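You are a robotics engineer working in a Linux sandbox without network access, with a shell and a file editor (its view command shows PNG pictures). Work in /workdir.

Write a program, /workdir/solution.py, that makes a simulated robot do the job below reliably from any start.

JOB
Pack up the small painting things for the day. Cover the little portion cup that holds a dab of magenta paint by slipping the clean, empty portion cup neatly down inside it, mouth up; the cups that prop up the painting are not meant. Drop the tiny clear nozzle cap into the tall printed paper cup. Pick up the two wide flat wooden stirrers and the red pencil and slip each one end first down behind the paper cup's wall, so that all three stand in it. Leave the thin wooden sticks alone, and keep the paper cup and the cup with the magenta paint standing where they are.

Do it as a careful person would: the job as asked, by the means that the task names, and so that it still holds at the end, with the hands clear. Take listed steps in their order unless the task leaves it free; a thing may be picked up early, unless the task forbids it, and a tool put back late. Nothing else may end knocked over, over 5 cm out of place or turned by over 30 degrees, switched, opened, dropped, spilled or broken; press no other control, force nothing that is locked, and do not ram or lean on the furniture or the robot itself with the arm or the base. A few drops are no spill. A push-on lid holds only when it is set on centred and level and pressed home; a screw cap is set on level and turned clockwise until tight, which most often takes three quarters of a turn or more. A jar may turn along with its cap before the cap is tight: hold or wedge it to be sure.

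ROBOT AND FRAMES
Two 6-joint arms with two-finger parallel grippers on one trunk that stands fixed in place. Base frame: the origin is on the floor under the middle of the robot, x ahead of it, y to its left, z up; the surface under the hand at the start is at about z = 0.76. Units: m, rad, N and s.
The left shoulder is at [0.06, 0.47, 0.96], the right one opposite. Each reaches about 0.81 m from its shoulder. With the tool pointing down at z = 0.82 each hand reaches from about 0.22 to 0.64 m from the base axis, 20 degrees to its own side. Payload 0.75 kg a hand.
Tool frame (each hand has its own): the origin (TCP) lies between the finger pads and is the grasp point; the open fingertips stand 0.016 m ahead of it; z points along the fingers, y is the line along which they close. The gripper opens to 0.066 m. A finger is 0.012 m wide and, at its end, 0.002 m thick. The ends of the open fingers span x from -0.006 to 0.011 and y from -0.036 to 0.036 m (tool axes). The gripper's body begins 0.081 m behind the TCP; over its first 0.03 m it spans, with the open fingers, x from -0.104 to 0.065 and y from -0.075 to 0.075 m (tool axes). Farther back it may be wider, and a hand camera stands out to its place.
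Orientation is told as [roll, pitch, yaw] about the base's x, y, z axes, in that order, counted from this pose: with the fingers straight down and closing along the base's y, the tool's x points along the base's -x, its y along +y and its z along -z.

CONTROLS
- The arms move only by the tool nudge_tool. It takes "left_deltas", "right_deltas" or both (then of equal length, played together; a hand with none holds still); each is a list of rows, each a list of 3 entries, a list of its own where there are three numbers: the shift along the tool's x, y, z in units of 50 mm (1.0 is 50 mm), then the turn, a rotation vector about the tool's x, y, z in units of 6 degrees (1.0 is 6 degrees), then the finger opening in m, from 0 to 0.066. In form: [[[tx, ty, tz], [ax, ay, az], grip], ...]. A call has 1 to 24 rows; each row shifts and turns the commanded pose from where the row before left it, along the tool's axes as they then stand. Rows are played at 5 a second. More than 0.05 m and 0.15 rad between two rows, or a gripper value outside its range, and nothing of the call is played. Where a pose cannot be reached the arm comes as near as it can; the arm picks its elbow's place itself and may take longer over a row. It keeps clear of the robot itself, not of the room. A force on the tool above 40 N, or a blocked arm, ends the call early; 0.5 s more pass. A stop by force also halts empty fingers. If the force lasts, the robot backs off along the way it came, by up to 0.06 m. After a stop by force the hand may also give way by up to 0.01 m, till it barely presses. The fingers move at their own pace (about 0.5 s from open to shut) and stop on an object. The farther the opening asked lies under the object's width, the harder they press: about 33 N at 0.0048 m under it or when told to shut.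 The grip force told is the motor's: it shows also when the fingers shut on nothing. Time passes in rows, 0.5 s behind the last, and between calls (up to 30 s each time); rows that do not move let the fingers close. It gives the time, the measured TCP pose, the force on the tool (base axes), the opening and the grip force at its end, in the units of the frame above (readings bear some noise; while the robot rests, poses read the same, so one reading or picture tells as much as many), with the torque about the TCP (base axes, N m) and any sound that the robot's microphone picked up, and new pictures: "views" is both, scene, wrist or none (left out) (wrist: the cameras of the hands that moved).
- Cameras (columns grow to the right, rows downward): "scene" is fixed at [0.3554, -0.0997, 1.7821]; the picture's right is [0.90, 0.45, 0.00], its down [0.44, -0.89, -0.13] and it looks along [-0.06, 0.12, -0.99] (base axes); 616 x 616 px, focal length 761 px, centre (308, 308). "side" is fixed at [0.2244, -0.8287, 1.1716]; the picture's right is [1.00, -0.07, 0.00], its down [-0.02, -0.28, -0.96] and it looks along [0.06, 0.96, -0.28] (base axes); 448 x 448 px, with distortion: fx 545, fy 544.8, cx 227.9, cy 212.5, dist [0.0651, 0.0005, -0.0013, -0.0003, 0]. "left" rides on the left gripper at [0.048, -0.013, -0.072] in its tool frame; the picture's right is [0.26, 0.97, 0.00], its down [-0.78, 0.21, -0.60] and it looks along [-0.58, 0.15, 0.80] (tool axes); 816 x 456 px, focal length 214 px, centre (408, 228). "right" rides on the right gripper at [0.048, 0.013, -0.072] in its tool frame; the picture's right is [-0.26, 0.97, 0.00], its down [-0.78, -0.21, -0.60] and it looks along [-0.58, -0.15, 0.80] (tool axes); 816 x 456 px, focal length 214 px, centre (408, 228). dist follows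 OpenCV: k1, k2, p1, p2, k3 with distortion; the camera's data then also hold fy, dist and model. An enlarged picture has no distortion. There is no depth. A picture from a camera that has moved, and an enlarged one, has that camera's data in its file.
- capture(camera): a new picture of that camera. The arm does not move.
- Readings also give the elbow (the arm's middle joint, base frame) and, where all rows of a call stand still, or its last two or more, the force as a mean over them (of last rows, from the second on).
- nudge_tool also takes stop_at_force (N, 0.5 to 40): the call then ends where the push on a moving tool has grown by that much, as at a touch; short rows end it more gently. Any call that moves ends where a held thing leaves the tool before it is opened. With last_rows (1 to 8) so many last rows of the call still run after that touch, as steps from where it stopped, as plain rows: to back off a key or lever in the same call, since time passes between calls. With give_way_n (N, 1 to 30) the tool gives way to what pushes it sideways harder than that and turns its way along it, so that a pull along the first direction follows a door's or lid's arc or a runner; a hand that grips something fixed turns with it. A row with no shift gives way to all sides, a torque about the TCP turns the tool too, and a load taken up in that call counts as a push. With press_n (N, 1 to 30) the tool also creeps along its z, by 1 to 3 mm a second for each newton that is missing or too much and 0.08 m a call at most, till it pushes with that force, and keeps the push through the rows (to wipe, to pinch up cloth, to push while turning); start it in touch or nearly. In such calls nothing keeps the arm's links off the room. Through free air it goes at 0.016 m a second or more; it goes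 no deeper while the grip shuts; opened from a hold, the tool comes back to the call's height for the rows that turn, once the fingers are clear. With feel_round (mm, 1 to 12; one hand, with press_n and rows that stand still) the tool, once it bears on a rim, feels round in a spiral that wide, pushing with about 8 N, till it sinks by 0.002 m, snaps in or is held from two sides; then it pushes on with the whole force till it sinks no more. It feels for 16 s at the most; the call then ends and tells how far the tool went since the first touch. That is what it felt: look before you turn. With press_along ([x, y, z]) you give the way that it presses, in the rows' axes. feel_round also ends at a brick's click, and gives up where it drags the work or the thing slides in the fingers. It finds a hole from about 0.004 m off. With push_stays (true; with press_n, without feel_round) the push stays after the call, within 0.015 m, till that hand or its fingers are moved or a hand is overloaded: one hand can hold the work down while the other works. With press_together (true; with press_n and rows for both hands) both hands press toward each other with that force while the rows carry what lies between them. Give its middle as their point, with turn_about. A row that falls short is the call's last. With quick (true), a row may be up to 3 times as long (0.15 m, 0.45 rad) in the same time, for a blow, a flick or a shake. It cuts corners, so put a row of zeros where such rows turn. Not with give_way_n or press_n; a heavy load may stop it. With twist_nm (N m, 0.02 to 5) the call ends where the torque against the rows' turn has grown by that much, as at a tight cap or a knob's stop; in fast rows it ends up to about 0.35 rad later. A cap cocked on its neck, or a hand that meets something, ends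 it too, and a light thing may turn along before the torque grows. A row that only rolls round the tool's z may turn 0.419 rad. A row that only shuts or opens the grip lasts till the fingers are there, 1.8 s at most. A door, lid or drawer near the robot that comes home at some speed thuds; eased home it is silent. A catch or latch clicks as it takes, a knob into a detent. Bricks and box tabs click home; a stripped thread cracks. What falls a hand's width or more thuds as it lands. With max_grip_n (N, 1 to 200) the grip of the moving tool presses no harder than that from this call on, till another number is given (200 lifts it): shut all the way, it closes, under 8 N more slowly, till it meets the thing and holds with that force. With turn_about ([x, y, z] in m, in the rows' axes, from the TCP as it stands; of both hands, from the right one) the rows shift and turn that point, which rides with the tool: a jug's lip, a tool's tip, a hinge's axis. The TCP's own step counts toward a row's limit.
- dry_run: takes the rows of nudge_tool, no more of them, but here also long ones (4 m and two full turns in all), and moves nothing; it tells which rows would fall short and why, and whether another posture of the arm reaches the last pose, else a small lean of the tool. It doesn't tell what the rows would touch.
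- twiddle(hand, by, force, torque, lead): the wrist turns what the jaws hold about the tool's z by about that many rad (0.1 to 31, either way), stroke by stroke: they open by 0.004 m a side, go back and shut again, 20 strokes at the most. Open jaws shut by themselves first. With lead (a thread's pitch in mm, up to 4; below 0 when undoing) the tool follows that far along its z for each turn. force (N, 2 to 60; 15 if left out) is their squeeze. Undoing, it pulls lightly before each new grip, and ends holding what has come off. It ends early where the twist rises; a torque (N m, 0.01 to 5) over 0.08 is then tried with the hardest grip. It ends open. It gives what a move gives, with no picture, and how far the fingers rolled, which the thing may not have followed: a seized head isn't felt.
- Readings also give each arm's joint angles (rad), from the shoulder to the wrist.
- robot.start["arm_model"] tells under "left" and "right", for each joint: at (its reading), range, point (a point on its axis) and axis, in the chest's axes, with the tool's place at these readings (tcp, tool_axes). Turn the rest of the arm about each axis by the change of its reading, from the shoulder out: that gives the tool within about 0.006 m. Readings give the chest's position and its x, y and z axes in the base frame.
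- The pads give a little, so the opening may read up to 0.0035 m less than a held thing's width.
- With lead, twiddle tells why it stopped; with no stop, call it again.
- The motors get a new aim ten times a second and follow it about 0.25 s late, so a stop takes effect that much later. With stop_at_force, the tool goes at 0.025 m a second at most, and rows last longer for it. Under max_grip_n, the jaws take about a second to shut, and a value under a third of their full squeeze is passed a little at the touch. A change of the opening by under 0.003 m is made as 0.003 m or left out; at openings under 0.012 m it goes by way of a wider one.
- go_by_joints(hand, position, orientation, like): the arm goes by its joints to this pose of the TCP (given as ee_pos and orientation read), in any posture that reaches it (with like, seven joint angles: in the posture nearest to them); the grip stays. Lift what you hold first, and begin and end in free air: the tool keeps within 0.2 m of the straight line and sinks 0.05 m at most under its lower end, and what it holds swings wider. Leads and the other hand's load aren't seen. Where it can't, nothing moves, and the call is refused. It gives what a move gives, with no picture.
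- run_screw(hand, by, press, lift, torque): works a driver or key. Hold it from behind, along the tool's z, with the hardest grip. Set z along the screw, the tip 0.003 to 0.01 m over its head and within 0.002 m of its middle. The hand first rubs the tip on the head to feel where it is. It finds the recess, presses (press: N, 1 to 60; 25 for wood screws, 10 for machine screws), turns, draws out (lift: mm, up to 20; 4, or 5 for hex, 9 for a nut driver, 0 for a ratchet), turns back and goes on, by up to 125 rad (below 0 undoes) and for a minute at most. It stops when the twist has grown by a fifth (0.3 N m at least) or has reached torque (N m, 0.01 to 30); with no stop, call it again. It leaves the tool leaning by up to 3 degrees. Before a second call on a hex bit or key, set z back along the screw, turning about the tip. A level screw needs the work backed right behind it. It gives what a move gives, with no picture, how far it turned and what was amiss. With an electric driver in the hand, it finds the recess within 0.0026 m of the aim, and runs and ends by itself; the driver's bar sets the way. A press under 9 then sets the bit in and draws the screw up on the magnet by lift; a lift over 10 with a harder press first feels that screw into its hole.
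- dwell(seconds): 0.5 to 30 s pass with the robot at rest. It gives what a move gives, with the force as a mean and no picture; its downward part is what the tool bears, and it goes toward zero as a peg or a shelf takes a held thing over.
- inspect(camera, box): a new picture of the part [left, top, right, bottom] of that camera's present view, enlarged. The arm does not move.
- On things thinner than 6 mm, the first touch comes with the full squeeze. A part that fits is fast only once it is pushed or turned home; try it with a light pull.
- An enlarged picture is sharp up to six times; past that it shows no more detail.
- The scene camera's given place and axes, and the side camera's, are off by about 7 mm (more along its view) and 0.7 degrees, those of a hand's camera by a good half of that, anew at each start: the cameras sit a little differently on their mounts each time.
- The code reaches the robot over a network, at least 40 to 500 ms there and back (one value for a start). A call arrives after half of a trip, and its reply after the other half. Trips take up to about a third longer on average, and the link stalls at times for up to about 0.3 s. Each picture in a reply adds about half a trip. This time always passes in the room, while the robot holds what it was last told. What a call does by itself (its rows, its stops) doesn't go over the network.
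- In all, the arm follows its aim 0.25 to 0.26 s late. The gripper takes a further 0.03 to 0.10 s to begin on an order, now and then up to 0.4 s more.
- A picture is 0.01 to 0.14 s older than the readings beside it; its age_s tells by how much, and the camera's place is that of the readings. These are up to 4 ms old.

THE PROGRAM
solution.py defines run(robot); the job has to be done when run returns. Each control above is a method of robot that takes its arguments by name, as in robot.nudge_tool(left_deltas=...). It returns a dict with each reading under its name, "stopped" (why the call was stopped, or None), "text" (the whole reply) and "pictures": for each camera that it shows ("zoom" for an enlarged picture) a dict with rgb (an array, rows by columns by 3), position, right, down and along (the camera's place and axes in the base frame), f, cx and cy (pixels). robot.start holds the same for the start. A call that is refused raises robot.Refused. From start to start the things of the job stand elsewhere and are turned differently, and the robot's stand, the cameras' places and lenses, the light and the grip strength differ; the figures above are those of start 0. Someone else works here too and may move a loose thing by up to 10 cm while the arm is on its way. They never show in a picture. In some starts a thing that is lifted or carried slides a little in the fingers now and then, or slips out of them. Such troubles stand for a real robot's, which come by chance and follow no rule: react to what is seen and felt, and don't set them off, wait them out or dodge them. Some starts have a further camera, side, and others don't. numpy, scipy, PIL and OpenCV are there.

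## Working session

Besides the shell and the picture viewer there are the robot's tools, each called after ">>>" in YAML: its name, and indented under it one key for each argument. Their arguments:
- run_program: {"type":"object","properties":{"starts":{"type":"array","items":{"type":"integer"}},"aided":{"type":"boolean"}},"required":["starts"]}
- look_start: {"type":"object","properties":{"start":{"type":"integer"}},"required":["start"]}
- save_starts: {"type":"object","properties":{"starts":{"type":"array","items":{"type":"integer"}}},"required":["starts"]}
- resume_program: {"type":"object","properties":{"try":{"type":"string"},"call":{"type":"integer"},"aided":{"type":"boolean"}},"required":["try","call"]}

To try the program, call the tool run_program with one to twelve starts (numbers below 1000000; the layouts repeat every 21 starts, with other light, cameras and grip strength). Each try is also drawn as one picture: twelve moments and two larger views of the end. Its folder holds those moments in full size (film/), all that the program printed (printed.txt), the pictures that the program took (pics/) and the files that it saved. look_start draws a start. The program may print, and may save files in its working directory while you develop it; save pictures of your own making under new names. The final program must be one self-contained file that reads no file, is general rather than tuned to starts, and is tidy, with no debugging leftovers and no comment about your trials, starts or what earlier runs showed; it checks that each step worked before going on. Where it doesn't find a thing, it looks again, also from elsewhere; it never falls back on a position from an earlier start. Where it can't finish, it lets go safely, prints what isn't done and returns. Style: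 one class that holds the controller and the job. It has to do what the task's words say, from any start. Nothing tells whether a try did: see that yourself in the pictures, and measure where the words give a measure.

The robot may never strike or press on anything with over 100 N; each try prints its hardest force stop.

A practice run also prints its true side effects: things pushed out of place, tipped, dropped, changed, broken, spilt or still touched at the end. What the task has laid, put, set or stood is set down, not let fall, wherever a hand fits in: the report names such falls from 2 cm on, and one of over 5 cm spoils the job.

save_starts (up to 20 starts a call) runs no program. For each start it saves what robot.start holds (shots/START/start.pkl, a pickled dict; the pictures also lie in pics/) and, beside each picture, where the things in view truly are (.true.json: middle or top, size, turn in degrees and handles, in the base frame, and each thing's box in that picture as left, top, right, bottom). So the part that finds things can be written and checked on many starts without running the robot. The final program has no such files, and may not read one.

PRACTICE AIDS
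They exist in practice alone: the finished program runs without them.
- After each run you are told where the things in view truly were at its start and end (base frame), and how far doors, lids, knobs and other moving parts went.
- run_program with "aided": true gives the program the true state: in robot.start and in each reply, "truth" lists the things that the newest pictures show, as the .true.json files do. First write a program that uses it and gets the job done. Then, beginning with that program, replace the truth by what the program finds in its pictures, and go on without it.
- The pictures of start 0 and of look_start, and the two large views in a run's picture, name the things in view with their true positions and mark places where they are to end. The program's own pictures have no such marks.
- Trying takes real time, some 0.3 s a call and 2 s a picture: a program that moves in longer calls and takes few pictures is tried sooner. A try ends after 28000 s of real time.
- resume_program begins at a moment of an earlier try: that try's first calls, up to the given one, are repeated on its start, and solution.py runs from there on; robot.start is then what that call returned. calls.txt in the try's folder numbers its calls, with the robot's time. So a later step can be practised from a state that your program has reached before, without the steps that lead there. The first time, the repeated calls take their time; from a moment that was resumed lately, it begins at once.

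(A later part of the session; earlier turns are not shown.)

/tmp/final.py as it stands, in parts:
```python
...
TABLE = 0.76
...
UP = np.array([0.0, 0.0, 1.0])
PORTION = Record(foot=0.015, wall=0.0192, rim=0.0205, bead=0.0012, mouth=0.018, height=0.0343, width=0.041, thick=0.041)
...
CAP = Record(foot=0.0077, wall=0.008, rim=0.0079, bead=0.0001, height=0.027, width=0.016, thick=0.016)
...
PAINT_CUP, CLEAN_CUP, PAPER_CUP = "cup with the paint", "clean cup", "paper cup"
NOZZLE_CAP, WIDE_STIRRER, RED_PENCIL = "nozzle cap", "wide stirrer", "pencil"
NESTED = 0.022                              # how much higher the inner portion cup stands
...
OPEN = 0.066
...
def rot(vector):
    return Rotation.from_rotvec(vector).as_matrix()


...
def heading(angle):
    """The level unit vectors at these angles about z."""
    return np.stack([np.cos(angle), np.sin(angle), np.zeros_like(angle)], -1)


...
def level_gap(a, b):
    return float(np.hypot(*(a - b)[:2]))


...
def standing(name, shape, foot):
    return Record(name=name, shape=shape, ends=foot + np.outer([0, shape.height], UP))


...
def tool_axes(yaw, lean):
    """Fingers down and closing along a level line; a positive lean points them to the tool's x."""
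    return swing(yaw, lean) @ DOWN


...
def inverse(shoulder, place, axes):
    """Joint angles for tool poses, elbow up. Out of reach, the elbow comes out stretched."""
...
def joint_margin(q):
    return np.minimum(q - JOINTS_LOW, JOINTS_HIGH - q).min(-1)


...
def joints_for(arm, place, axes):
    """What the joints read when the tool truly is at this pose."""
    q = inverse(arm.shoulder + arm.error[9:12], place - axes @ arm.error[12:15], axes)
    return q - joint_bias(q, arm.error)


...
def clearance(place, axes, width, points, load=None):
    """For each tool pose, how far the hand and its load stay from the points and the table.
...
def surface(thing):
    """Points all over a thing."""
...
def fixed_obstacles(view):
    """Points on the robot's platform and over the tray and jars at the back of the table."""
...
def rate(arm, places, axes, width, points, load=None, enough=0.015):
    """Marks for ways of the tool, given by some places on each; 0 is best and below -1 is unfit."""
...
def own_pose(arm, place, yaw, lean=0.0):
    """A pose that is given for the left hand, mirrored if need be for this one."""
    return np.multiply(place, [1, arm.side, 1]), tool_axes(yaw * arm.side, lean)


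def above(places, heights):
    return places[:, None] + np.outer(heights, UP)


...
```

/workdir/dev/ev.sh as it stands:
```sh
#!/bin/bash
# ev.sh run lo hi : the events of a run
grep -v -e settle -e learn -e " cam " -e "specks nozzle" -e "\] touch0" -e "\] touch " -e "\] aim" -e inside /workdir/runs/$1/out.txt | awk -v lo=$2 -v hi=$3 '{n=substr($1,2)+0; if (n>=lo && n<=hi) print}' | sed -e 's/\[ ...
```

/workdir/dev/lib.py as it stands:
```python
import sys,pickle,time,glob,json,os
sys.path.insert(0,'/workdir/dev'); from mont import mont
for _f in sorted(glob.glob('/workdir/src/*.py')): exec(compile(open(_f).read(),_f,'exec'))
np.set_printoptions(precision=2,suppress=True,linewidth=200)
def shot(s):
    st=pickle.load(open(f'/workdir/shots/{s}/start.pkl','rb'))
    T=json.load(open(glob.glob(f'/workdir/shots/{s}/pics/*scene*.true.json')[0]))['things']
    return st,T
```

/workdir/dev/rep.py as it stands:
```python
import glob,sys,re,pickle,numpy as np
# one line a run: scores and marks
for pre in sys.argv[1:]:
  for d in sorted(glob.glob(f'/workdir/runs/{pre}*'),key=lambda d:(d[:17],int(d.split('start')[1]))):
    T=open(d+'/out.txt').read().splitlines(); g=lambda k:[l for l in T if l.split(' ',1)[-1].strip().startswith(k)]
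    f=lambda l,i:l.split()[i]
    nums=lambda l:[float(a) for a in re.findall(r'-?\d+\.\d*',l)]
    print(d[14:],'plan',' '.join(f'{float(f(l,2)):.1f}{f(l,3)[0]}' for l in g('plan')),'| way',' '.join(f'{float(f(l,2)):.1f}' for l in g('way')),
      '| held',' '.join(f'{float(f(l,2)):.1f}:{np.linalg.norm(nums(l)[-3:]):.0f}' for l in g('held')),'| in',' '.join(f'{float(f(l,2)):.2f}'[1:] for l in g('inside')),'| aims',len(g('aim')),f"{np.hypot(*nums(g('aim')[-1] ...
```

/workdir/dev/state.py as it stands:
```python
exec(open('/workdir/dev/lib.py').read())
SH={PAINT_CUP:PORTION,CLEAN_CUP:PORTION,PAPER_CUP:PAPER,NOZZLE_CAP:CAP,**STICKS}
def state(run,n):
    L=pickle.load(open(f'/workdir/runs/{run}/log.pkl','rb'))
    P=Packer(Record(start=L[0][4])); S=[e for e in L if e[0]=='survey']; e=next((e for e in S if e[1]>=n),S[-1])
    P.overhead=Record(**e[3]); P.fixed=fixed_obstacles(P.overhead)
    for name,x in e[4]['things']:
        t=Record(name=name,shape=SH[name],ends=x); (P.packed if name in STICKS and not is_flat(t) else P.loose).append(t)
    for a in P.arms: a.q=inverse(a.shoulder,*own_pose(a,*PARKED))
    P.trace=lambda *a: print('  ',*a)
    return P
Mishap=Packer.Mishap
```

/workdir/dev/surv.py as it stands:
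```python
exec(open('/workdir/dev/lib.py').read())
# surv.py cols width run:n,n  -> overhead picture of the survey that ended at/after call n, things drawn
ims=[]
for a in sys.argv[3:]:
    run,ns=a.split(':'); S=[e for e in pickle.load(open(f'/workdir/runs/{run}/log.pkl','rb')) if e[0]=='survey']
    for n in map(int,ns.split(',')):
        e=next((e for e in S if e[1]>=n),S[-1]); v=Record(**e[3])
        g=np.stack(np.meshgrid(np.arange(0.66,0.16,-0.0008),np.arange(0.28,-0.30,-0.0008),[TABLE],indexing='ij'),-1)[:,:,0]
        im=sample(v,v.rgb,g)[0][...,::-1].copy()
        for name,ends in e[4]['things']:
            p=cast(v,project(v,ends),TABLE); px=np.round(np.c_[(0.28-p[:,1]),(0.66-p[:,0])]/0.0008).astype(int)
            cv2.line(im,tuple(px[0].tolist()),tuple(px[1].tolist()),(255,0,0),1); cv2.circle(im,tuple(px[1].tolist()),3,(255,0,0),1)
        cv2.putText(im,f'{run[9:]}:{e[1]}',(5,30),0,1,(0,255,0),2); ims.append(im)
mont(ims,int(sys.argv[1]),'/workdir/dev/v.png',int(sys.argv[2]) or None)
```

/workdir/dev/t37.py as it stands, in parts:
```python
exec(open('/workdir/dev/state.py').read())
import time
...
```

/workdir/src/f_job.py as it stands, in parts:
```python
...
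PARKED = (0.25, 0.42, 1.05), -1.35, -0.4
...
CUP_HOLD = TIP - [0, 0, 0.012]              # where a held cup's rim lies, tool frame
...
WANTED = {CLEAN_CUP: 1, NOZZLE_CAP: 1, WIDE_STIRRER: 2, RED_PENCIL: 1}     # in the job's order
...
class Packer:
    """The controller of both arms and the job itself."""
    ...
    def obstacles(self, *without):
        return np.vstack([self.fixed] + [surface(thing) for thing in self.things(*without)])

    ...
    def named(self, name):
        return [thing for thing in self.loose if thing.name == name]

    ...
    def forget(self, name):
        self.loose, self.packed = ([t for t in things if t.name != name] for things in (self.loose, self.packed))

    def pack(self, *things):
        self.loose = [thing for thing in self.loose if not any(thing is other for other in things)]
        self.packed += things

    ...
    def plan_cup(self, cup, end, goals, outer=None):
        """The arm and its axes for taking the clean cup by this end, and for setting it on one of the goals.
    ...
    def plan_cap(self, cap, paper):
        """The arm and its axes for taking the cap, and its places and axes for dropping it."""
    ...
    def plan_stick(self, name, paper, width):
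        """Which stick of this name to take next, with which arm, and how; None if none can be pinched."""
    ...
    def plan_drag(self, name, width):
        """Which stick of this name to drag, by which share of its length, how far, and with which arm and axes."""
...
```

>>> run_program:
  starts: [51,72,93,63,64,65,66,67,68,69,70,71]

```text
start 51: the program ran to its end; ended at 440 s after 233 calls; force stops 0; side effects: none; picture: runs/028_start51/film.png
truly, at the start (base frame, m): clean portion cup middle [0.384, 0.042, 0.777], turned 137.0 degrees; clean portion cup middle [0.29, 0.026, 0.777], turned 24.0 degrees; nozzle cap middle [0.238, -0.091, 0.775], turned 147.0 degrees; paper cup middle [0.42, -0.06, 0.816], turned -90.0 degrees; wide stirrer middle [0.4, 0.17, 0.761], turned 0.0 degrees; wide stirrer middle [0.34, 0.12, 0.761], turned 0.0 degrees; pencil middle [0.4, -0.199, 0.764], turned 144.0 degrees
truly, at the end (base frame, m): clean portion cup middle [0.29, 0.026, 0.799], turned 138.0 degrees; clean portion cup middle [0.29, 0.026, 0.777], turned 25.0 degrees; nozzle cap middle [0.437, -0.055, 0.78], turned 158.0 degrees; paper cup middle [0.42, -0.06, 0.816], turned -90.0 degrees; wide stirrer middle [0.417, -0.089, 0.837], turned -100.0 degrees; wide stirrer middle [0.391, -0.051, 0.838], turned 163.0 degrees; pencil middle [0.415, -0.028, 0.85], turned -73.0 degrees; lid middle [0.55, -0.45, 0.842], turned -90.0 degrees; black paint tub middle [0.55, -0.45, 0.803], turned -90.0 degrees

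start 72: the program ran to its end; ended at 507 s after 232 calls; force stops 0; side effects: none; picture: runs/028_start72/film.png
truly, at the start (base frame, m): clean portion cup middle [0.384, 0.042, 0.777], turned 137.0 degrees; clean portion cup middle [0.29, 0.026, 0.777], turned 24.0 degrees; nozzle cap middle [0.238, -0.091, 0.775], turned 147.0 degrees; paper cup middle [0.42, -0.06, 0.816], turned -90.0 degrees; wide stirrer middle [0.4, 0.17, 0.761], turned 0.0 degrees; wide stirrer middle [0.34, 0.12, 0.761], turned 0.0 degrees; pencil middle [0.4, -0.199, 0.764], turned 144.0 degrees; small riser cup middle [0.629, 0.103, 0.78], turned -90.0 degrees; small riser cup middle [0.626, -0.045, 0.78], turned -90.0 degrees; lid middle [0.55, -0.45, 0.842], turned -90.0 degrees; stir stick middle [0.691, -0.22, 0.824], turned -99.0 degrees
truly, at the end (base frame, m): clean portion cup middle [0.289, 0.026, 0.799], turned 138.0 degrees; clean portion cup middle [0.289, 0.026, 0.777], turned 24.0 degrees; nozzle cap middle [0.435, -0.053, 0.78], turned 164.0 degrees; paper cup middle [0.42, -0.06, 0.816], turned -90.0 degrees; wide stirrer middle [0.426, -0.032, 0.837], turned -131.0 degrees; wide stirrer middle [0.399, -0.065, 0.834], turned -174.0 degrees; pencil middle [0.422, -0.093, 0.849], turned 103.0 degrees; lid middle [0.55, -0.45, 0.842], turned -90.0 degrees; black paint tub middle [0.55, -0.45, 0.803], turned -90.0 degrees
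Setback: the right arm stopped: stopped in row 7 (right hand): the held thing left the tool; the commanded pose is now the measured one.

start 93: the program ran to its end; ended at 498 s after 253 calls; force stops 0; side effects: none; picture: runs/028_start93/film.png
truly, at the start (base frame, m): clean portion cup middle [0.384, 0.042, 0.777], turned 137.0 degrees; clean portion cup middle [0.29, 0.026, 0.777], turned 24.0 degrees; nozzle cap middle [0.238, -0.091, 0.775], turned 147.0 degrees; paper cup middle [0.42, -0.06, 0.816], turned -90.0 degrees; wide stirrer middle [0.4, 0.17, 0.761], turned 0.0 degrees; wide stirrer middle [0.34, 0.12, 0.761], turned 0.0 degrees; pencil middle [0.4, -0.199, 0.764], turned 144.0 degrees; lid middle [0.55, -0.45, 0.842], turned -90.0 degrees; small riser cup middle [0.626, -0.045, 0.78], turned -90.0 degrees; stir stick middle [0.691, -0.22, 0.824], turned -99.0 degrees
truly, at the end (base frame, m): clean portion cup middle [0.29, 0.026, 0.799], turned 139.0 degrees; clean portion cup middle [0.29, 0.027, 0.777], turned 25.0 degrees; nozzle cap middle [0.435, -0.053, 0.78], turned 165.0 degrees; paper cup middle [0.42, -0.06, 0.816], turned -90.0 degrees; wide stirrer middle [0.392, -0.052, 0.837], turned 164.0 degrees; wide stirrer middle [0.441, -0.082, 0.838], turned -17.0 degrees; pencil middle [0.425, -0.028, 0.85], turned 81.0 degrees; lid middle [0.55, -0.45, 0.842], turned -90.0 degrees; black paint tub middle [0.55, -0.45, 0.803], turned -90.0 degrees
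Setback: the right arm stopped: stopped in row 10 (right hand): the held thing left the tool; the commanded pose is now the measured one.

start 63: the program ran to its end; ended at 510 s after 224 calls; force stops 0; side effects: none; picture: runs/028_start63/film.png
truly, at the start (base frame, m): clean portion cup middle [0.395, 0.032, 0.777], turned 85.0 degrees; clean portion cup middle [0.289, 0.059, 0.777], turned -141.0 degrees; nozzle cap middle [0.334, -0.04, 0.775], turned 0.0 degrees; paper cup middle [0.425, -0.057, 0.816], turned 87.0 degrees; wide stirrer middle [0.405, 0.16, 0.761], turned -177.0 degrees; wide stirrer middle [0.332, 0.117, 0.761], turned -3.0 degrees; pencil middle [0.391, -0.196, 0.764], turned -132.0 degrees; small riser cup middle [0.629, 0.103, 0.78], turned -90.0 degrees; small riser cup middle [0.626, -0.045, 0.78], turned -90.0 degrees
truly, at the end (base frame, m): clean portion cup middle [0.288, 0.06, 0.799], turned 82.0 degrees; clean portion cup middle [0.288, 0.06, 0.777], turned -141.0 degrees; nozzle cap middle [0.434, -0.056, 0.78], turned 7.0 degrees; paper cup middle [0.425, -0.057, 0.816], turned 87.0 degrees; wide stirrer middle [0.417, -0.086, 0.837], turned -102.0 degrees; wide stirrer middle [0.395, -0.051, 0.838], turned 163.0 degrees; pencil middle [0.42, -0.025, 0.85], turned 102.0 degrees; lid middle [0.55, -0.45, 0.842], turned -90.0 degrees; black paint tub middle [0.55, -0.45, 0.803], turned -90.0 degrees

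start 64: the program ran to its end; ended at 456 s after 240 calls; force stops 0; side effects: none; picture: runs/028_start64/film.png
truly, at the start (base frame, m): clean portion cup middle [0.506, 0.09, 0.777], turned 102.0 degrees; clean portion cup middle [0.401, 0.095, 0.777], turned 145.0 degrees; nozzle cap middle [0.368, -0.089, 0.775], turned 111.0 degrees; paper cup middle [0.506, -0.004, 0.816], turned 7.0 degrees; wide stirrer middle [0.484, 0.214, 0.761], turned 12.0 degrees; wide stirrer middle [0.44, 0.17, 0.761], turned 0.0 degrees; pencil middle [0.498, -0.12, 0.764], turned -154.0 degrees
truly, at the end (base frame, m): clean portion cup middle [0.401, 0.096, 0.799], turned 103.0 degrees; clean portion cup middle [0.4, 0.096, 0.777], turned 145.0 degrees; nozzle cap middle [0.498, -0.009, 0.772], turned 126.0 degrees; paper cup middle [0.506, -0.004, 0.816], turned 7.0 degrees; wide stirrer middle [0.521, 0.024, 0.838], turned -117.0 degrees; wide stirrer middle [0.493, 0.023, 0.839], turned -63.0 degrees; pencil middle [0.523, -0.032, 0.85], turned -61.0 degrees; lid middle [0.65, -0.4, 0.842], turned -90.0 degrees
Setback: the wide stirrer is not where it was.

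start 65: the program ran to its end; ended at 447 s after 234 calls; force stops 0; side effects: none; picture: runs/028_start65/film.png
truly, at the start (base frame, m): clean portion cup middle [0.409, 0.037, 0.777], turned 22.0 degrees; clean portion cup middle [0.288, 0.05, 0.777], turned 73.0 degrees; nozzle cap middle [0.323, -0.015, 0.775], turned -6.0 degrees; paper cup middle [0.42, -0.06, 0.816], turned -90.0 degrees; wide stirrer middle [0.402, 0.176, 0.761], turned 16.0 degrees; wide stirrer middle [0.34, 0.12, 0.761], turned 0.0 degrees; pencil middle [0.378, -0.191, 0.764], turned 179.0 degrees; small riser cup middle [0.629, 0.103, 0.78], turned -90.0 degrees
truly, at the end (base frame, m): clean portion cup middle [0.288, 0.05, 0.799], turned 35.0 degrees; clean portion cup middle [0.287, 0.05, 0.777], turned 72.0 degrees; nozzle cap middle [0.435, -0.056, 0.78], turned -10.0 degrees; paper cup middle [0.42, -0.06, 0.816], turned -90.0 degrees; wide stirrer middle [0.405, -0.085, 0.837], turned 62.0 degrees; wide stirrer middle [0.398, -0.042, 0.839], turned -40.0 degrees; pencil middle [0.424, -0.027, 0.85], turned -101.0 degrees; lid middle [0.55, -0.45, 0.842], turned -90.0 degrees; black paint tub middle [0.55, -0.45, 0.803], turned -90.0 degrees
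Setback: the clean cup is not where it was.

start 66: the program ran to its end; ended at 493 s after 227 calls; force stops 0; side effects: none; picture: runs/028_start66/film.png
truly, at the start (base frame, m): clean portion cup middle [0.5, 0.05, 0.777], turned -90.0 degrees; clean portion cup middle [0.428, 0.055, 0.777], turned 123.0 degrees; nozzle cap middle [0.374, -0.011, 0.775], turned -110.0 degrees; paper cup middle [0.52, -0.06, 0.816], turned -90.0 degrees; wide stirrer middle [0.506, 0.188, 0.761], turned -21.0 degrees; wide stirrer middle [0.433, 0.126, 0.761], turned 170.0 degrees; pencil middle [0.491, -0.172, 0.764], turned -12.0 degrees
truly, at the end (base frame, m): clean portion cup middle [0.572, -0.005, 0.777], turned -91.0 degrees; clean portion cup middle [0.428, 0.055, 0.777], turned 123.0 degrees; nozzle cap middle [0.517, -0.061, 0.772], turned 156.0 degrees; paper cup middle [0.52, -0.06, 0.816], turned -90.0 degrees; wide stirrer middle [0.544, -0.079, 0.838], turned 141.0 degrees; wide stirrer middle [0.547, -0.073, 0.838], turned -20.0 degrees; pencil middle [0.551, -0.05, 0.849], turned -157.0 degrees; lid middle [0.65, -0.45, 0.842], turned -90.0 degrees
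Setback: the clean cup is not where it was.
Setback: the clean cup is not where it was.
Setback: no hand can get at the clean cup.
Setback: no hand can get at the clean cup.
Setback: no hand can get at the clean cup.
Setback: no hand can get at the clean cup.
Not done: the clean cup is not packed.

start 67: the program ran to its end; ended at 565 s after 253 calls; force stops 0; side effects: none; picture: runs/028_start67/film.png
truly, at the start (base frame, m): clean portion cup middle [0.432, 0.032, 0.777], turned 34.0 degrees; clean portion cup middle [0.35, 0.04, 0.777], turned -90.0 degrees; nozzle cap middle [0.35, -0.124, 0.775], turned -96.0 degrees; paper cup middle [0.454, -0.079, 0.816], turned 180.0 degrees; wide stirrer middle [0.45, 0.17, 0.761], turned 0.0 degrees; wide stirrer middle [0.394, 0.133, 0.761], turned -11.0 degrees; pencil middle [0.454, -0.168, 0.764], turned 20.0 degrees
truly, at the end (base frame, m): clean portion cup middle [0.348, 0.042, 0.799], turned 33.0 degrees; clean portion cup middle [0.348, 0.042, 0.777], turned -89.0 degrees; nozzle cap middle [0.458, -0.085, 0.772], turned -166.0 degrees; paper cup middle [0.454, -0.079, 0.816], turned 180.0 degrees; wide stirrer middle [0.435, -0.101, 0.837], turned 78.0 degrees; wide stirrer middle [0.445, -0.107, 0.837], turned -73.0 degrees; pencil middle [0.433, -0.053, 0.85], turned -53.0 degrees; lid middle [0.6, -0.45, 0.842], turned -90.0 degrees; black paint tub middle [0.6, -0.45, 0.803], turned -90.0 degrees
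Setback: the wide stirrer is not where it was.

start 68: the program ran to its end; ended at 464 s after 227 calls; force stops 0; side effects: none; picture: runs/028_start68/film.png
truly, at the start (base frame, m): clean portion cup middle [0.419, 0.045, 0.777], turned 53.0 degrees; clean portion cup middle [0.311, 0.052, 0.777], turned 178.0 degrees; nozzle cap middle [0.275, -0.076, 0.775], turned -3.0 degrees; paper cup middle [0.42, -0.06, 0.816], turned -90.0 degrees; wide stirrer middle [0.419, 0.173, 0.761], turned -7.0 degrees; wide stirrer middle [0.34, 0.12, 0.761], turned 0.0 degrees; pencil middle [0.4, -0.19, 0.764], turned -90.0 degrees
truly, at the end (base frame, m): clean portion cup middle [0.31, 0.051, 0.799], turned 94.0 degrees; clean portion cup middle [0.309, 0.051, 0.777], turned 179.0 degrees; nozzle cap middle [0.425, -0.044, 0.78], turned -36.0 degrees; paper cup middle [0.42, -0.06, 0.816], turned -90.0 degrees; wide stirrer middle [0.41, -0.088, 0.837], turned 101.0 degrees; wide stirrer middle [0.435, -0.079, 0.835], turned 127.0 degrees; pencil middle [0.388, -0.062, 0.849], turned -176.0 degrees; lid middle [0.55, -0.45, 0.842], turned -90.0 degrees; black paint tub middle [0.55, -0.45, 0.803], turned -90.0 degrees
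Setback: the clean cup is not where it was.

start 69: the program ran to its end; ended at 439 s after 224 calls; force stops 0; side effects: none; picture: runs/028_start69/film.png
truly, at the start (base frame, m): clean portion cup middle [0.442, -0.007, 0.777], turned -54.0 degrees; clean portion cup middle [0.337, 0.005, 0.777], turned 97.0 degrees; nozzle cap middle [0.295, -0.18, 0.775], turned -62.0 degrees; paper cup middle [0.421, -0.106, 0.816], turned 6.0 degrees; wide stirrer middle [0.43, 0.136, 0.761], turned 177.0 degrees; wide stirrer middle [0.39, 0.07, 0.761], turned 0.0 degrees; pencil middle [0.461, -0.22, 0.764], turned 25.0 degrees
truly, at the end (base frame, m): clean portion cup middle [0.337, 0.006, 0.799], turned -34.0 degrees; clean portion cup middle [0.337, 0.006, 0.777], turned 97.0 degrees; nozzle cap middle [0.421, -0.096, 0.78], turned -94.0 degrees; paper cup middle [0.426, -0.116, 0.816], turned 8.0 degrees; wide stirrer middle [0.44, -0.137, 0.835], turned -57.0 degrees; wide stirrer middle [0.41, -0.133, 0.834], turned -109.0 degrees; pencil middle [0.459, -0.118, 0.85], turned -175.0 degrees; lid middle [0.6, -0.5, 0.842], turned -90.0 degrees; black paint tub middle [0.6, -0.5, 0.803], turned -90.0 degrees

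start 70: the program ran to its end; ended at 423 s after 216 calls; force stops 0; side effects: none; picture: runs/028_start70/film.png
truly, at the start (base frame, m): clean portion cup middle [0.449, 0.108, 0.777], turned -45.0 degrees; clean portion cup middle [0.35, 0.09, 0.777], turned -90.0 degrees; nozzle cap middle [0.332, -0.063, 0.775], turned 32.0 degrees; paper cup middle [0.476, 0.007, 0.816], turned 2.0 degrees; wide stirrer middle [0.45, 0.22, 0.761], turned 0.0 degrees; wide stirrer middle [0.39, 0.17, 0.761], turned 0.0 degrees; pencil middle [0.469, -0.138, 0.764], turned 70.0 degrees
truly, at the end (base frame, m): clean portion cup middle [0.35, 0.09, 0.799], turned -45.0 degrees; clean portion cup middle [0.35, 0.09, 0.777], turned -90.0 degrees; nozzle cap middle [0.479, 0.001, 0.772], turned -41.0 degrees; paper cup middle [0.476, 0.007, 0.816], turned 2.0 degrees; wide stirrer middle [0.479, 0.038, 0.838], turned -110.0 degrees; wide stirrer middle [0.444, 0.002, 0.839], turned 180.0 degrees; pencil middle [0.468, 0.036, 0.848], turned -67.0 degrees; lid middle [0.6, -0.4, 0.842], turned -90.0 degrees; black paint tub middle [0.6, -0.4, 0.803], turned -90.0 degrees

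start 71: the program ran to its end; ended at 498 s after 224 calls; force stops 0; side effects: none; picture: runs/028_start71/film.png
truly, at the start (base frame, m): clean portion cup middle [0.46, 0.039, 0.777], turned 37.0 degrees; clean portion cup middle [0.333, 0.06, 0.777], turned -8.0 degrees; nozzle cap middle [0.322, -0.161, 0.775], turned 153.0 degrees; paper cup middle [0.47, -0.06, 0.816], turned -90.0 degrees; wide stirrer middle [0.448, 0.19, 0.761], turned 165.0 degrees; wide stirrer middle [0.39, 0.12, 0.761], turned 0.0 degrees; pencil middle [0.45, -0.19, 0.764], turned -90.0 degrees
truly, at the end (base frame, m): clean portion cup middle [0.333, 0.06, 0.799], turned 37.0 degrees; clean portion cup middle [0.333, 0.06, 0.777], turned -8.0 degrees; nozzle cap middle [0.481, -0.047, 0.78], turned 175.0 degrees; paper cup middle [0.469, -0.059, 0.816], turned -89.0 degrees; wide stirrer middle [0.486, -0.08, 0.836], turned 129.0 degrees; wide stirrer middle [0.458, -0.033, 0.837], turned 83.0 degrees; pencil middle [0.446, -0.04, 0.847], turned 137.0 degrees; lid middle [0.6, -0.45, 0.842], turned -90.0 degrees; black paint tub middle [0.6, -0.45, 0.803], turned -90.0 degrees
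```

```bash
cd /workdir; dev/ev.sh 028_start66 30 80; echo; dev/ev.sh 028_start69 100 260 | grep -v find_again; python3 dev/rep.py 028
```

```text
[40] survey 45 er cup[522 -61] paint[431 54] an cup[503 49] tirrer[436 126] tirrer[509 188] pencil[ 498 -173] le cap[376 -11] | packed 4.6
[40] plan -0.115 left [ 0.37 -0.21 -0.91] [ 0.4 -0.14 -0.91]
[44] find_again clean cup 0.987 
[46] find_again clean cup 0.067 
[46] MISHAP the clean cup is not where it was
[53] survey 50 er cup[521 -60] an cup[574 -6] paint[430 55] tirrer[435 126] tirrer[508 188] pencil[ 497 -173] le cap[375 -11] | packed 4.6
[53] plan -2.102 right [ 0.35 0.61 -0.71] [ 0.66 0.24 -0.71]
[58] find_again clean cup 0.256 
[58] MISHAP the clean cup is not where it was
[66] survey 50 er cup[520 -61] an cup[573 -6] paint[429 54] tirrer[434 126] tirrer[507 187] pencil[ 496 -174] le cap[374 -11] | packed 4.4
[66] plan -2.319 right [ 0.66 0.24 -0.71] [ 0.66 0.24 -0.71]
[66] MISHAP no hand can get at the clean cup
[68] survey 45 er cup[520 -61] an cup[573 -6] paint[429 54] tirrer[434 126] tirrer[507 187] pencil[ 496 -174] le cap[374 -11] | packed 4.4
[68] plan -2.319 right [ 0.66 0.24 -0.71] [ 0.66 0.24 -0.71]
[68] MISHAP no hand can get at the clean cup
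[70] survey 45 er cup[520 -61] an cup[573 -6] paint[429 54] tirrer[434 126] tirrer[507 188] pencil[ 496 -174] le cap[374 -11] | packed 4.2
[70] plan -2.319 right [ 0.66 0.24 -0.71] [ 0.66 0.24 -0.71]
[70] MISHAP no hand can get at the clean cup
[72] survey 43 er cup[520 -61] an cup[573 -6] paint[429 54] tirrer[434 126] tirrer[507 187] pencil[ 496 -174] le cap[374 -11] | packed 4.3
[72] plan -2.319 right [ 0.66 0.24 -0.71] [ 0.66 0.24 -0.71]
[72] MISHAP no hand can get at the clean cup
[74] survey 44 er cup[520 -61] an cup[573 -6] paint[429 54] tirrer[434 126] tirrer[507 187] pencil[ 496 -174] le cap[374 -11] | packed 4.3
[74] plan -0.183 right [ 0.01 0.09 -1. ] [ 0.25 0.43 -0.87]
[78] find_again nozzle cap 0.555 
[80] find_again nozzle cap 0.48 

[103] survey 23 er cup[ 416 -106] tirrer[423 138] tirrer[383 71] pencil[ 459 -216] | packed cup int cap 4.6
[103] plan -0.216 left 1 1 0.0
[115] taken left [363.03 139.44 775.83] w 17.1 F [-0.4 0.5 4.4] 16.0
[118] lifted left [361.19 141.88 862.7 ] w 17.1 F [-0.7 0.4 -8.7] 15.8
[119] way -0.229 [-0.01 -0.97 -0.23]
[122] over left [ 434.28 -122.33 1019.12] w 17.1 F [-7.5 5.5 2.1] 15.4
[125] held 0.936 0.916 
[128] in left [ 433.1 -121.3 904.51] w 17.1 F [-13.9 13.9 5.5] 16.2
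[140] survey 22 er cup[ 416 -105] tirrer[382 72] pencil[ 459 -216] | packed cup int cap rer 5.5
[140] plan -1.272 left 1 -1 0.0
[158] taken left [437.09 72.28 775.66] w 17.1 F [ 0.1 -1. 8.2] 15.4
[161] lifted left [437.25 72.96 860.77] w 17.1 F [-1.5 1.6 -8.4] 15.9
[162] way -1.183 [-0.25 -0.95 -0.19]
[166] over left [ 401.16 -126.03 1017.34] w 17.1 F [-11.2 10.6 1.5] 15.2
[169] held 0.954 0.835 
[174] in left [ 401.73 -120.26 898.03] w 17.1 F [-5.6 7.6 4.4] 15.7
[186] survey 20 er cup[ 421 -115] pencil[ 458 -216] | packed cup int cap rer rer 5.0
[186] plan -1.631 right 0 -1 0.209
[199] taken right [ 399.63 -243.42 778.18] w 7.0 F [-0.1 0.9 6.6] 18.1
[202] lifted right [ 397.84 -245.16 863.32] w 7.0 F [ -2. -2. -10.2] 17.8
[203] way -1.229 [ 0.21 0.94 -0.25]
[205] over right [ 462.13 -129.06 1039.7 ] w 7.0 F [-14.7 -4.6 -0.4] 17.7
[208] held 0.944 0.938 
[211] in right [ 461.3 -129.11 923.09] w 7.0 F [-0.5 0. 4.9] 18.0
[224] survey 19 er cup[ 421 -114] | packed cup int cap rer rer cil 5.7
028_start51 plan -0.0l -0.1r -0.2l -0.2l -0.3r | way -0.2 -0.2 -0.3 | held 0.9:2 0.7:1 0.9:6 | in .44 .45 .44 .45 .46 | aims 3 0.8 |  cup int cap rer rer cil
028_start63 plan -0.0l -0.2r -0.2l -0.8l -1.2r | way -0.2 -0.7 -0.7 | held 0.8:2 0.9:3 0.9:6 | in .50 .45 .44 .45 .45 | aims 3 0.3 |  cup int cap rer rer cil
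028_start64 plan -0.1l -0.4r -0.5l -0.7l -0.9l -0.8r | way -0.6 -0.8 -0.7 | held 0.9:1 0.9:3 0.9:3 | in .49 .44 .41 .43 .44 .43 | aims 3 0.2 |  cup int cap rer rer cil
028_start65 plan -0.0l -0.2l -0.2r -0.2l -0.2l -0.3r | way -0.2 -0.2 -0.3 | held 0.9:4 0.9:4 0.9:2 | in .46 .42 .40 .41 .39 | aims 3 0.2 |  cup int cap rer rer cil
028_start66 plan -0.1l -2.1r -2.3r -2.3r -2.3r -2.3r -0.2r -0.9l -1.1l -1.1r | way -0.9 -1.0 -1.3 | held 0.8:4 0.8:3 0.9:1 | in .38 .34 .33 .33 .30 | aims 0  |  cap rer rer cil
028_start67 plan -0.0l -0.1r -1.0l -0.9l -1.2l -1.1r | way -1.0 -1.1 -1.0 | held 0.8:3 0.7:4 0.9:2 | in .46 .33 .33 .32 .34 .36 | aims 6 0.3 |  cup int cap rer rer cil
028_start68 plan -0.0l -1.3l -0.1r -0.2l -0.3l -0.2r | way -0.2 -0.2 -0.2 | held 0.9:4 0.8:5 0.9:2 | in .48 .39 .37 .38 .36 | aims 3 0.7 |  cup int cap rer rer cil
028_start69 plan -0.1l -0.1r -0.2l -1.3l -1.6r | way -0.2 -1.2 -1.2 | held 0.9:4 1.0:10 0.9:1 | in .47 .46 .35 .30 .32 | aims 3 0.4 |  cup int cap rer rer cil
028_start70 plan -0.0l -0.2r -0.6l -0.8l -1.2r | way -0.6 -0.8 -1.1 | held 0.9:2 0.7:2 0.9:2 | in .51 .46 .46 .48 .46 | aims 3 0.0 |  cup int cap rer rer cil
028_start71 plan -0.1l -0.1r -0.6l -0.8l -0.9r | way -0.6 -0.8 -0.9 -0.8 | held 0.7:5 0.9:10 0.9:52 0.9:11 | in .42 .38 .38 .37 .36 | aims 3 0.6 |  cup int cap rer rer cil
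028_start72 plan -0.0l -0.1r -0.2l -0.2l -0.9r -0.6r | way -0.2 -0.2 -0.4 | held 0.7:4 0.7:6 1.0:1 | in .42 .38 .28 .38 .39 .35 | aims 3 0.5 |  cup int cap rer rer cil
028_start93 plan -0.0l -0.1r -0.2l -0.3l -0.4r -1.1r | way -0.2 -0.2 -0.9 | held 0.6:2 0.7:1 0.6:5 | in .46 .47 .47 .48 .48 .45 | aims 3 1.0 |  cup int cap rer rer cil
```

```bash
cd /workdir; python3 dev/surv.py 3 500 028_start66:30,50,62; python3 -c "
from PIL import Image; print(Image.open('dev/v.png').size)"
```

```text
(1500, 431)
```

View /workdir/dev/v.png

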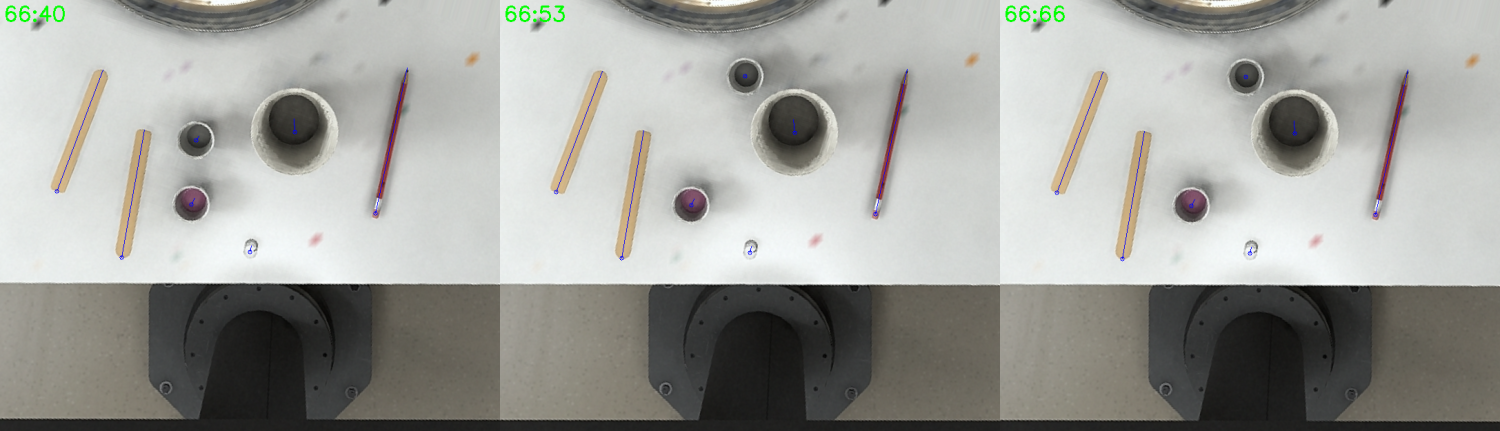

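```bash
cd /workdir; cat > dev/mklay.py <<'EOF'
exec(open('/workdir/dev/state.py').read())
out={}
for s in range(39,60):
    out[s%21]=('026' if s<=50 else '028' if s==51 else '027')+f'_start{s}'
L={}
for k,run in sorted(out.items()):
    log=pickle.load(open(f'/workdir/runs/{run}/log.pkl','rb')); e=[e for e in log if e[0]=='survey'][1]
    st=dict(log[0][4]); st['pictures']={c:dict(p,rgb=p['rgb'][:2,:2]) for c,p in st['pictures'].items()}
    L[k]=dict(start=st,fixed=fixed_obstacles(Record(**e[3])),things=e[4]['things'])
pickle.dump(L,open('/workdir/dev/layouts.pkl','wb')); print({k:len(v['things']) for k,v in L.items()})
EOF
python3 dev/mklay.py
cat > dev/lay.py <<'EOF'
exec(open('/workdir/dev/state.py').read())
LAY=pickle.load(open('/workdir/dev/layouts.pkl','rb'))
def layout(k):
    P=Packer(Record(start=LAY[k]['start'])); P.fixed=LAY[k]['fixed']
    P.loose=[Record(name=n,shape=SH[n],ends=x.copy()) for n,x in LAY[k]['things']]
    for t in P.loose:
        if t.shape is CAP: t.ends=standing('',CAP,t.ends[0]).ends
    for a in P.arms: a.q=inverse(a.shoulder,*own_pose(a,*PARKED))
    P.said=[]; P.trace=lambda *a: P.said.append(a)
    return P
def stage(P,name):
    """the state when the job has got to this name"""
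    order=list(WANTED); i=order.index(name); paper=P.named(PAPER_CUP)[0]
    if i>0: c=P.named(CLEAN_CUP)[0]; p=P.named(PAINT_CUP)[0]; c.ends=p.ends+UP*NESTED; P.pack(c,p)
    if i>1: P.forget(NOZZLE_CAP)
    if i>2: P.forget(WIDE_STIRRER)
def displace(P,t,rng):
    from scipy.spatial import cKDTree
    tree=cKDTree(P.obstacles(t)[:,:2]); e0=t.ends.copy()
    for _ in range(200):
        t.ends=e0+rng.uniform(0.05,0.1)*heading(rng.uniform(0,2*np.pi)); pts=surface(t)
        if tree.query(pts[:,:2])[0].min()>0.008 and pts[:,0].min()>0.235 and level_gap(t.ends.mean(0),P.named(PAPER_CUP)[0].ends[0])>0.045: return True
    t.ends=e0
EOF
cat > dev/t48.py <<'EOF'
exec(open('/workdir/dev/lay.py').read())
cv2.setNumThreads(1); part=int(sys.argv[1]); R=[]
for name in [dict(c=CLEAN_CUP,n=NOZZLE_CAP,s=WIDE_STIRRER,p=RED_PENCIL)[c] for c in sys.argv[2]]:
  for k in range(21)[part::2]:
    for j in range(int(sys.argv[3])):
        rng=np.random.default_rng(k*100+j); P=layout(k); stage(P,name); paper=P.named(PAPER_CUP)[0]
        ts=P.named(name); t=ts[j%len(ts)]; displace(P,t,rng)
        if name==WIDE_STIRRER: P.loose=[x for x in P.loose if x.name!=name or x is t]
        try:
            if name==CLEAN_CUP: p=P.named(PAINT_CUP)[0]; P.plan_cup(t,1,[p.ends+UP*NESTED],p)
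            elif name==NOZZLE_CAP: P.plan_cap(t,paper)
            elif not P.plan_stick(name,paper,t.shape.width+0.016): P.plan_drag(name,t.shape.width+0.016)
        except Mishap: pass
        R.append((name,k,j,t.ends.mean(0),paper.ends[0],[(a[0],a[1]) for a in P.said]))
pickle.dump(R,open(f'/tmp/mc{part}.pkl','wb'))
EOF
cat > dev/t49.py <<'EOF'
import pickle,numpy as np
R=sum((pickle.load(open(f'/tmp/mc{p}.pkl','rb')) for p in (0,1)),[])
for name in dict.fromkeys(r[0] for r in R):
    A=[r for r in R if r[0]==name]; m=np.array([r[5][0][1] for r in A])
    print(name,len(A),{t:round(float((m<t).mean()),3) for t in(-0.5,-1,-1.5,-2.2)})
    for r in sorted(A,key=lambda r:r[5][0][1])[:10]: print('   ',r[1],r[2],np.round(r[3][:2]*1000),'to paper',np.round((r[3]-r[4])[:2]*1000),[round(float(x[1]),2) for x in r[5]])
EOF
export OMP_NUM_THREADS=1 OPENBLAS_NUM_THREADS=1; time (python3 dev/t48.py 0 cnsp 8 & python3 dev/t48.py 1 cnsp 8; wait); python3 dev/t49.py
```

```text
{0: 7, 1: 7, 2: 7, 3: 7, 4: 7, 5: 7, 6: 7, 7: 7, 8: 7, 9: 7, 10: 7, 11: 7, 12: 7, 13: 7, 14: 7, 15: 7, 16: 7, 17: 7, 18: 7, 19: 7, 20: 7}
clean cup 168 {-0.5: 0.107, -1: 0.065, -1.5: 0.036, -2.2: 0.0}
    20 5 [574.   1.] to paper [51. 55.] [-2.07]
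    3 4 [565.   4.] to paper [43. 63.] [-1.8]
    3 7 [570.   3.] to paper [48. 62.] [-1.69]
    0 1 [470.  11.] to paper [50. 66.] [-1.62]
    15 3 [530.  16.] to paper [73. 58.] [-1.54]
    13 7 [536.  97.] to paper [74. 93.] [-1.52]
    19 0 [486.  -3.] to paper [68. 66.] [-1.48]
    7 1 [540.  76.] to paper [66. 73.] [-1.47]
    20 2 [593.  32.] to paper [70. 86.] [-1.42]
    3 0 [587.   8.] to paper [66. 67.] [-1.28]
nozzle cap 168 {-0.5: 0.125, -1: 0.03, -1.5: 0.006, -2.2: 0.0}
    20 1 [391.  71.] to paper [-132.  125.] [-1.61]
    13 0 [412.  68.] to paper [-50.  63.] [-1.47]
    14 7 [366.  24.] to paper [-104.   39.] [-1.33]
    15 0 [385.   1.] to paper [-72.  43.] [-1.21]
    18 1 [ 423. -123.] to paper [  1. -66.] [-1.2]
    2 6 [253.  48.] to paper [-168.  104.] [-0.98]
    17 3 [409.  -8.] to paper [-67.  46.] [-0.94]
    17 0 [389.  -1.] to paper [-87.  53.] [-0.83]
    20 2 [462. -21.] to paper [-61.  34.] [-0.82]
    0 0 [329.  43.] to paper [-91.  97.] [-0.8]
wide stirrer 168 {-0.5: 0.452, -1: 0.042, -1.5: 0.036, -2.2: 0.036}
    6 2 [432.  30.] to paper [ 15. 134.] [-inf, -0.01]
    10 0 [438.  60.] to paper [-28. 166.] [-inf, -0.0]
    16 2 [367.  59.] to paper [-21. 112.] [-inf, -0.01]
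    16 4 [381.  63.] to paper [ -7. 116.] [-inf, -0.0]
    20 3 [503.  85.] to paper [-20. 140.] [-inf, -0.02]
    15 1 [448. 115.] to paper [ -9. 157.] [-inf, -0.0]
    4 2 [435.  88.] to paper [-19. 166.] [-1.07]
    20 0 [464. 103.] to paper [-59. 157.] [-0.84]
    13 4 [442. 143.] to paper [-20. 139.] [-0.72]
    8 4 [443.  80.] to paper [-26. 139.] [-0.72]
pencil 168 {-0.5: 0.625, -1: 0.03, -1.5: 0.018, -2.2: 0.018}
    4 6 [ 505. -139.] to paper [ 51. -61.] [-inf, -0.1]
    13 0 [535. -75.] to paper [ 73. -79.] [-inf, -0.13]
    15 0 [ 523. -181.] to paper [  66. -139.] [-inf, -0.0]
    13 6 [455. -60.] to paper [ -7. -64.] [-1.05]
    0 4 [ 296. -204.] to paper [-124. -150.] [-1.01]
    20 1 [ 538. -110.] to paper [ 15. -55.] [-0.98]
    1 6 [ 589. -100.] to paper [ 83. -93.] [-0.93]
    13 3 [440. -60.] to paper [-22. -64.] [-0.86]
    13 7 [ 429. -198.] to paper [ -33. -203.] [-0.82]
    13 2 [ 416. -182.] to paper [ -46. -187.] [-0.82]
real	7m54.931s
user	14m50.423s
sys	0m3.302s
```

```bash
cd /workdir; cat > dev/t50.py <<'EOF'
exec(open('/workdir/dev/lay.py').read())
def best(P,t,width,sides):
    out=[]
    for arm in P.arms:
        yaws,leans,sd=np.array(list(product(np.radians(np.arange(-180,180,10.0)),np.radians(np.arange(-50,51,10.0)),np.radians(sides)))).T
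        axes=tool_axes(yaws,leans)@rot(np.outer(sd,[1,0,0])); pts=P.obstacles(t)
        pl=above(t.ends[1]-axes@CUP_HOLD,[0,0.04,0.09]); m=rate(arm,pl,axes,width,pts); i=(m-0.6*leans**2-2*sd**2).argmax()
        gap=min(clearance(pl[i:i+1,k],axes[i:i+1],width,pts)[0] for k in range(3)); mg=joint_margin(joints_for(arm,pl[i],axes[i])).min()
        out.append(f'{arm.name[0]} {m[i]:.2f} y{np.degrees(yaws[i]):.0f} l{np.degrees(leans[i]):.0f} s{np.degrees(sd[i]):.0f} gap{gap*1000:.0f} mg{mg:.2f}')
    return ' | '.join(out)
cases=[(3,None),(20,5),(3,4),(0,1),(15,3),(13,7),(19,0),(7,1),(20,2)]
for k,j in cases:
    P=layout(k); t=P.named(CLEAN_CUP)[0]
    if j is None: t.ends=standing('',PORTION,np.array([0.574,-0.005,TABLE])).ends
    else: displace(P,t,np.random.default_rng(k*100+j))
    print(k,j,np.round(t.ends[0,:2]*1000),P.arms[0].shoulder)
    print('   now   ',best(P,t,OPEN,[0])); print('   narrow',best(P,t,0.053,[0])); print('   side  ',best(P,t,0.056,[-30,-20,-10,0,10,20,30]))
EOF
time python3 dev/t50.py
```

```text
3 None [574.  -5.] [0.06 0.47 0.96]
   now    l -1.67 y-20 l-50 s0 gap0 mg0.09 | r -1.77 y-150 l40 s0 gap0 mg0.04
   narrow l -1.48 y-70 l-50 s0 gap2 mg0.04 | r -1.77 y-150 l40 s0 gap0 mg0.04
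   side   l -1.06 y-110 l-40 s-30 gap4 mg0.04 | r -1.77 y-150 l40 s0 gap0 mg0.04
20 5 [574.   1.] [0.06 0.47 0.96]
   now    l -1.85 y130 l40 s0 gap0 mg0.02 | r -1.69 y20 l-50 s0 gap0 mg0.08
   narrow l -1.36 y-70 l-50 s0 gap2 mg0.07 | r -1.69 y20 l-50 s0 gap0 mg0.08
   side   l -1.30 y-80 l-50 s-10 gap2 mg0.11 | r -1.74 y-160 l40 s10 gap0 mg0.06
3 4 [565.   4.] [0.06 0.47 0.96]
   now    l -1.34 y-70 l-50 s0 gap1 mg0.12 | r -1.76 y40 l-40 s0 gap0 mg0.05
   narrow l -0.68 y-70 l-50 s0 gap6 mg0.12 | r -1.76 y40 l-40 s0 gap0 mg0.05
   side   l -0.30 y-110 l-30 s-30 gap11 mg0.07 | r -1.69 y-110 l40 s-10 gap0 mg0.08
0 1 [470.  11.] [0.06 0.47 0.96]
   now    l -1.32 y110 l30 s0 gap1 mg0.20 | r -1.50 y-110 l30 s0 gap0 mg0.24
   narrow l -0.52 y-80 l-30 s0 gap6 mg0.27 | r -1.50 y-110 l30 s0 gap0 mg0.24
   side   l -0.08 y-140 l-10 s-20 gap15 mg0.14 | r -1.50 y-110 l30 s0 gap0 mg0.24
15 3 [530.  16.] [0.06 0.47 0.96]
   now    l -1.24 y-70 l-40 s0 gap2 mg0.17 | r -1.63 y30 l-40 s0 gap0 mg0.11
   narrow l -0.36 y-70 l-40 s0 gap8 mg0.17 | r -1.63 y30 l-40 s0 gap0 mg0.11
   side   l -0.09 y-130 l-20 s-30 gap13 mg0.15 | r -1.63 y30 l-40 s0 gap0 mg0.11
13 7 [536.  97.] [0.06 0.47 0.96]
   now    l -1.50 y-40 l-20 s0 gap0 mg0.22 | r -9.00 y-180 l0 s0 gap1 mg-0.65
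   narrow l -0.58 y130 l30 s0 gap7 mg0.10 | r -9.00 y-180 l0 s0 gap1 mg-0.65
   side   l -0.00 y-170 l10 s-20 gap16 mg0.28 | r -9.00 y-180 l0 s0 gap1 mg-0.65
19 0 [486.  -3.] [0.06 0.47 0.96]
   now    l -1.23 y120 l30 s0 gap2 mg0.10 | r -1.50 y-110 l30 s0 gap0 mg0.24
   narrow l -0.66 y110 l30 s0 gap5 mg0.21 | r -1.50 y-110 l30 s0 gap0 mg0.24
   side   l -0.02 y-160 l0 s-30 gap16 mg0.20 | r -1.50 y-110 l30 s0 gap0 mg0.24
7 1 [540.  76.] [0.06 0.47 0.96]
   now    l -1.29 y100 l30 s0 gap1 mg0.17 | r -9.00 y-180 l0 s0 gap0 mg-0.65
   narrow l -1.50 y110 l30 s0 gap0 mg0.26 | r -9.00 y-180 l0 s0 gap0 mg-0.65
   side   l -0.14 y-20 l-20 s20 gap11 mg0.21 | r -9.00 y-180 l0 s0 gap0 mg-0.65
20 2 [593.  32.] [0.06 0.47 0.96]
   now    l -0.87 y130 l40 s0 gap5 mg0.08 | r -9.00 y-180 l0 s0 gap1 mg-0.65
   narrow l -0.59 y130 l40 s0 gap7 mg0.08 | r -9.00 y-180 l0 s0 gap1 mg-0.65
   side   l -0.42 y-30 l-40 s10 gap10 mg0.05 | r -9.00 y-180 l0 s0 gap1 mg-0.65
real	0m2.013s
user	0m1.970s
sys	0m0.088s
```

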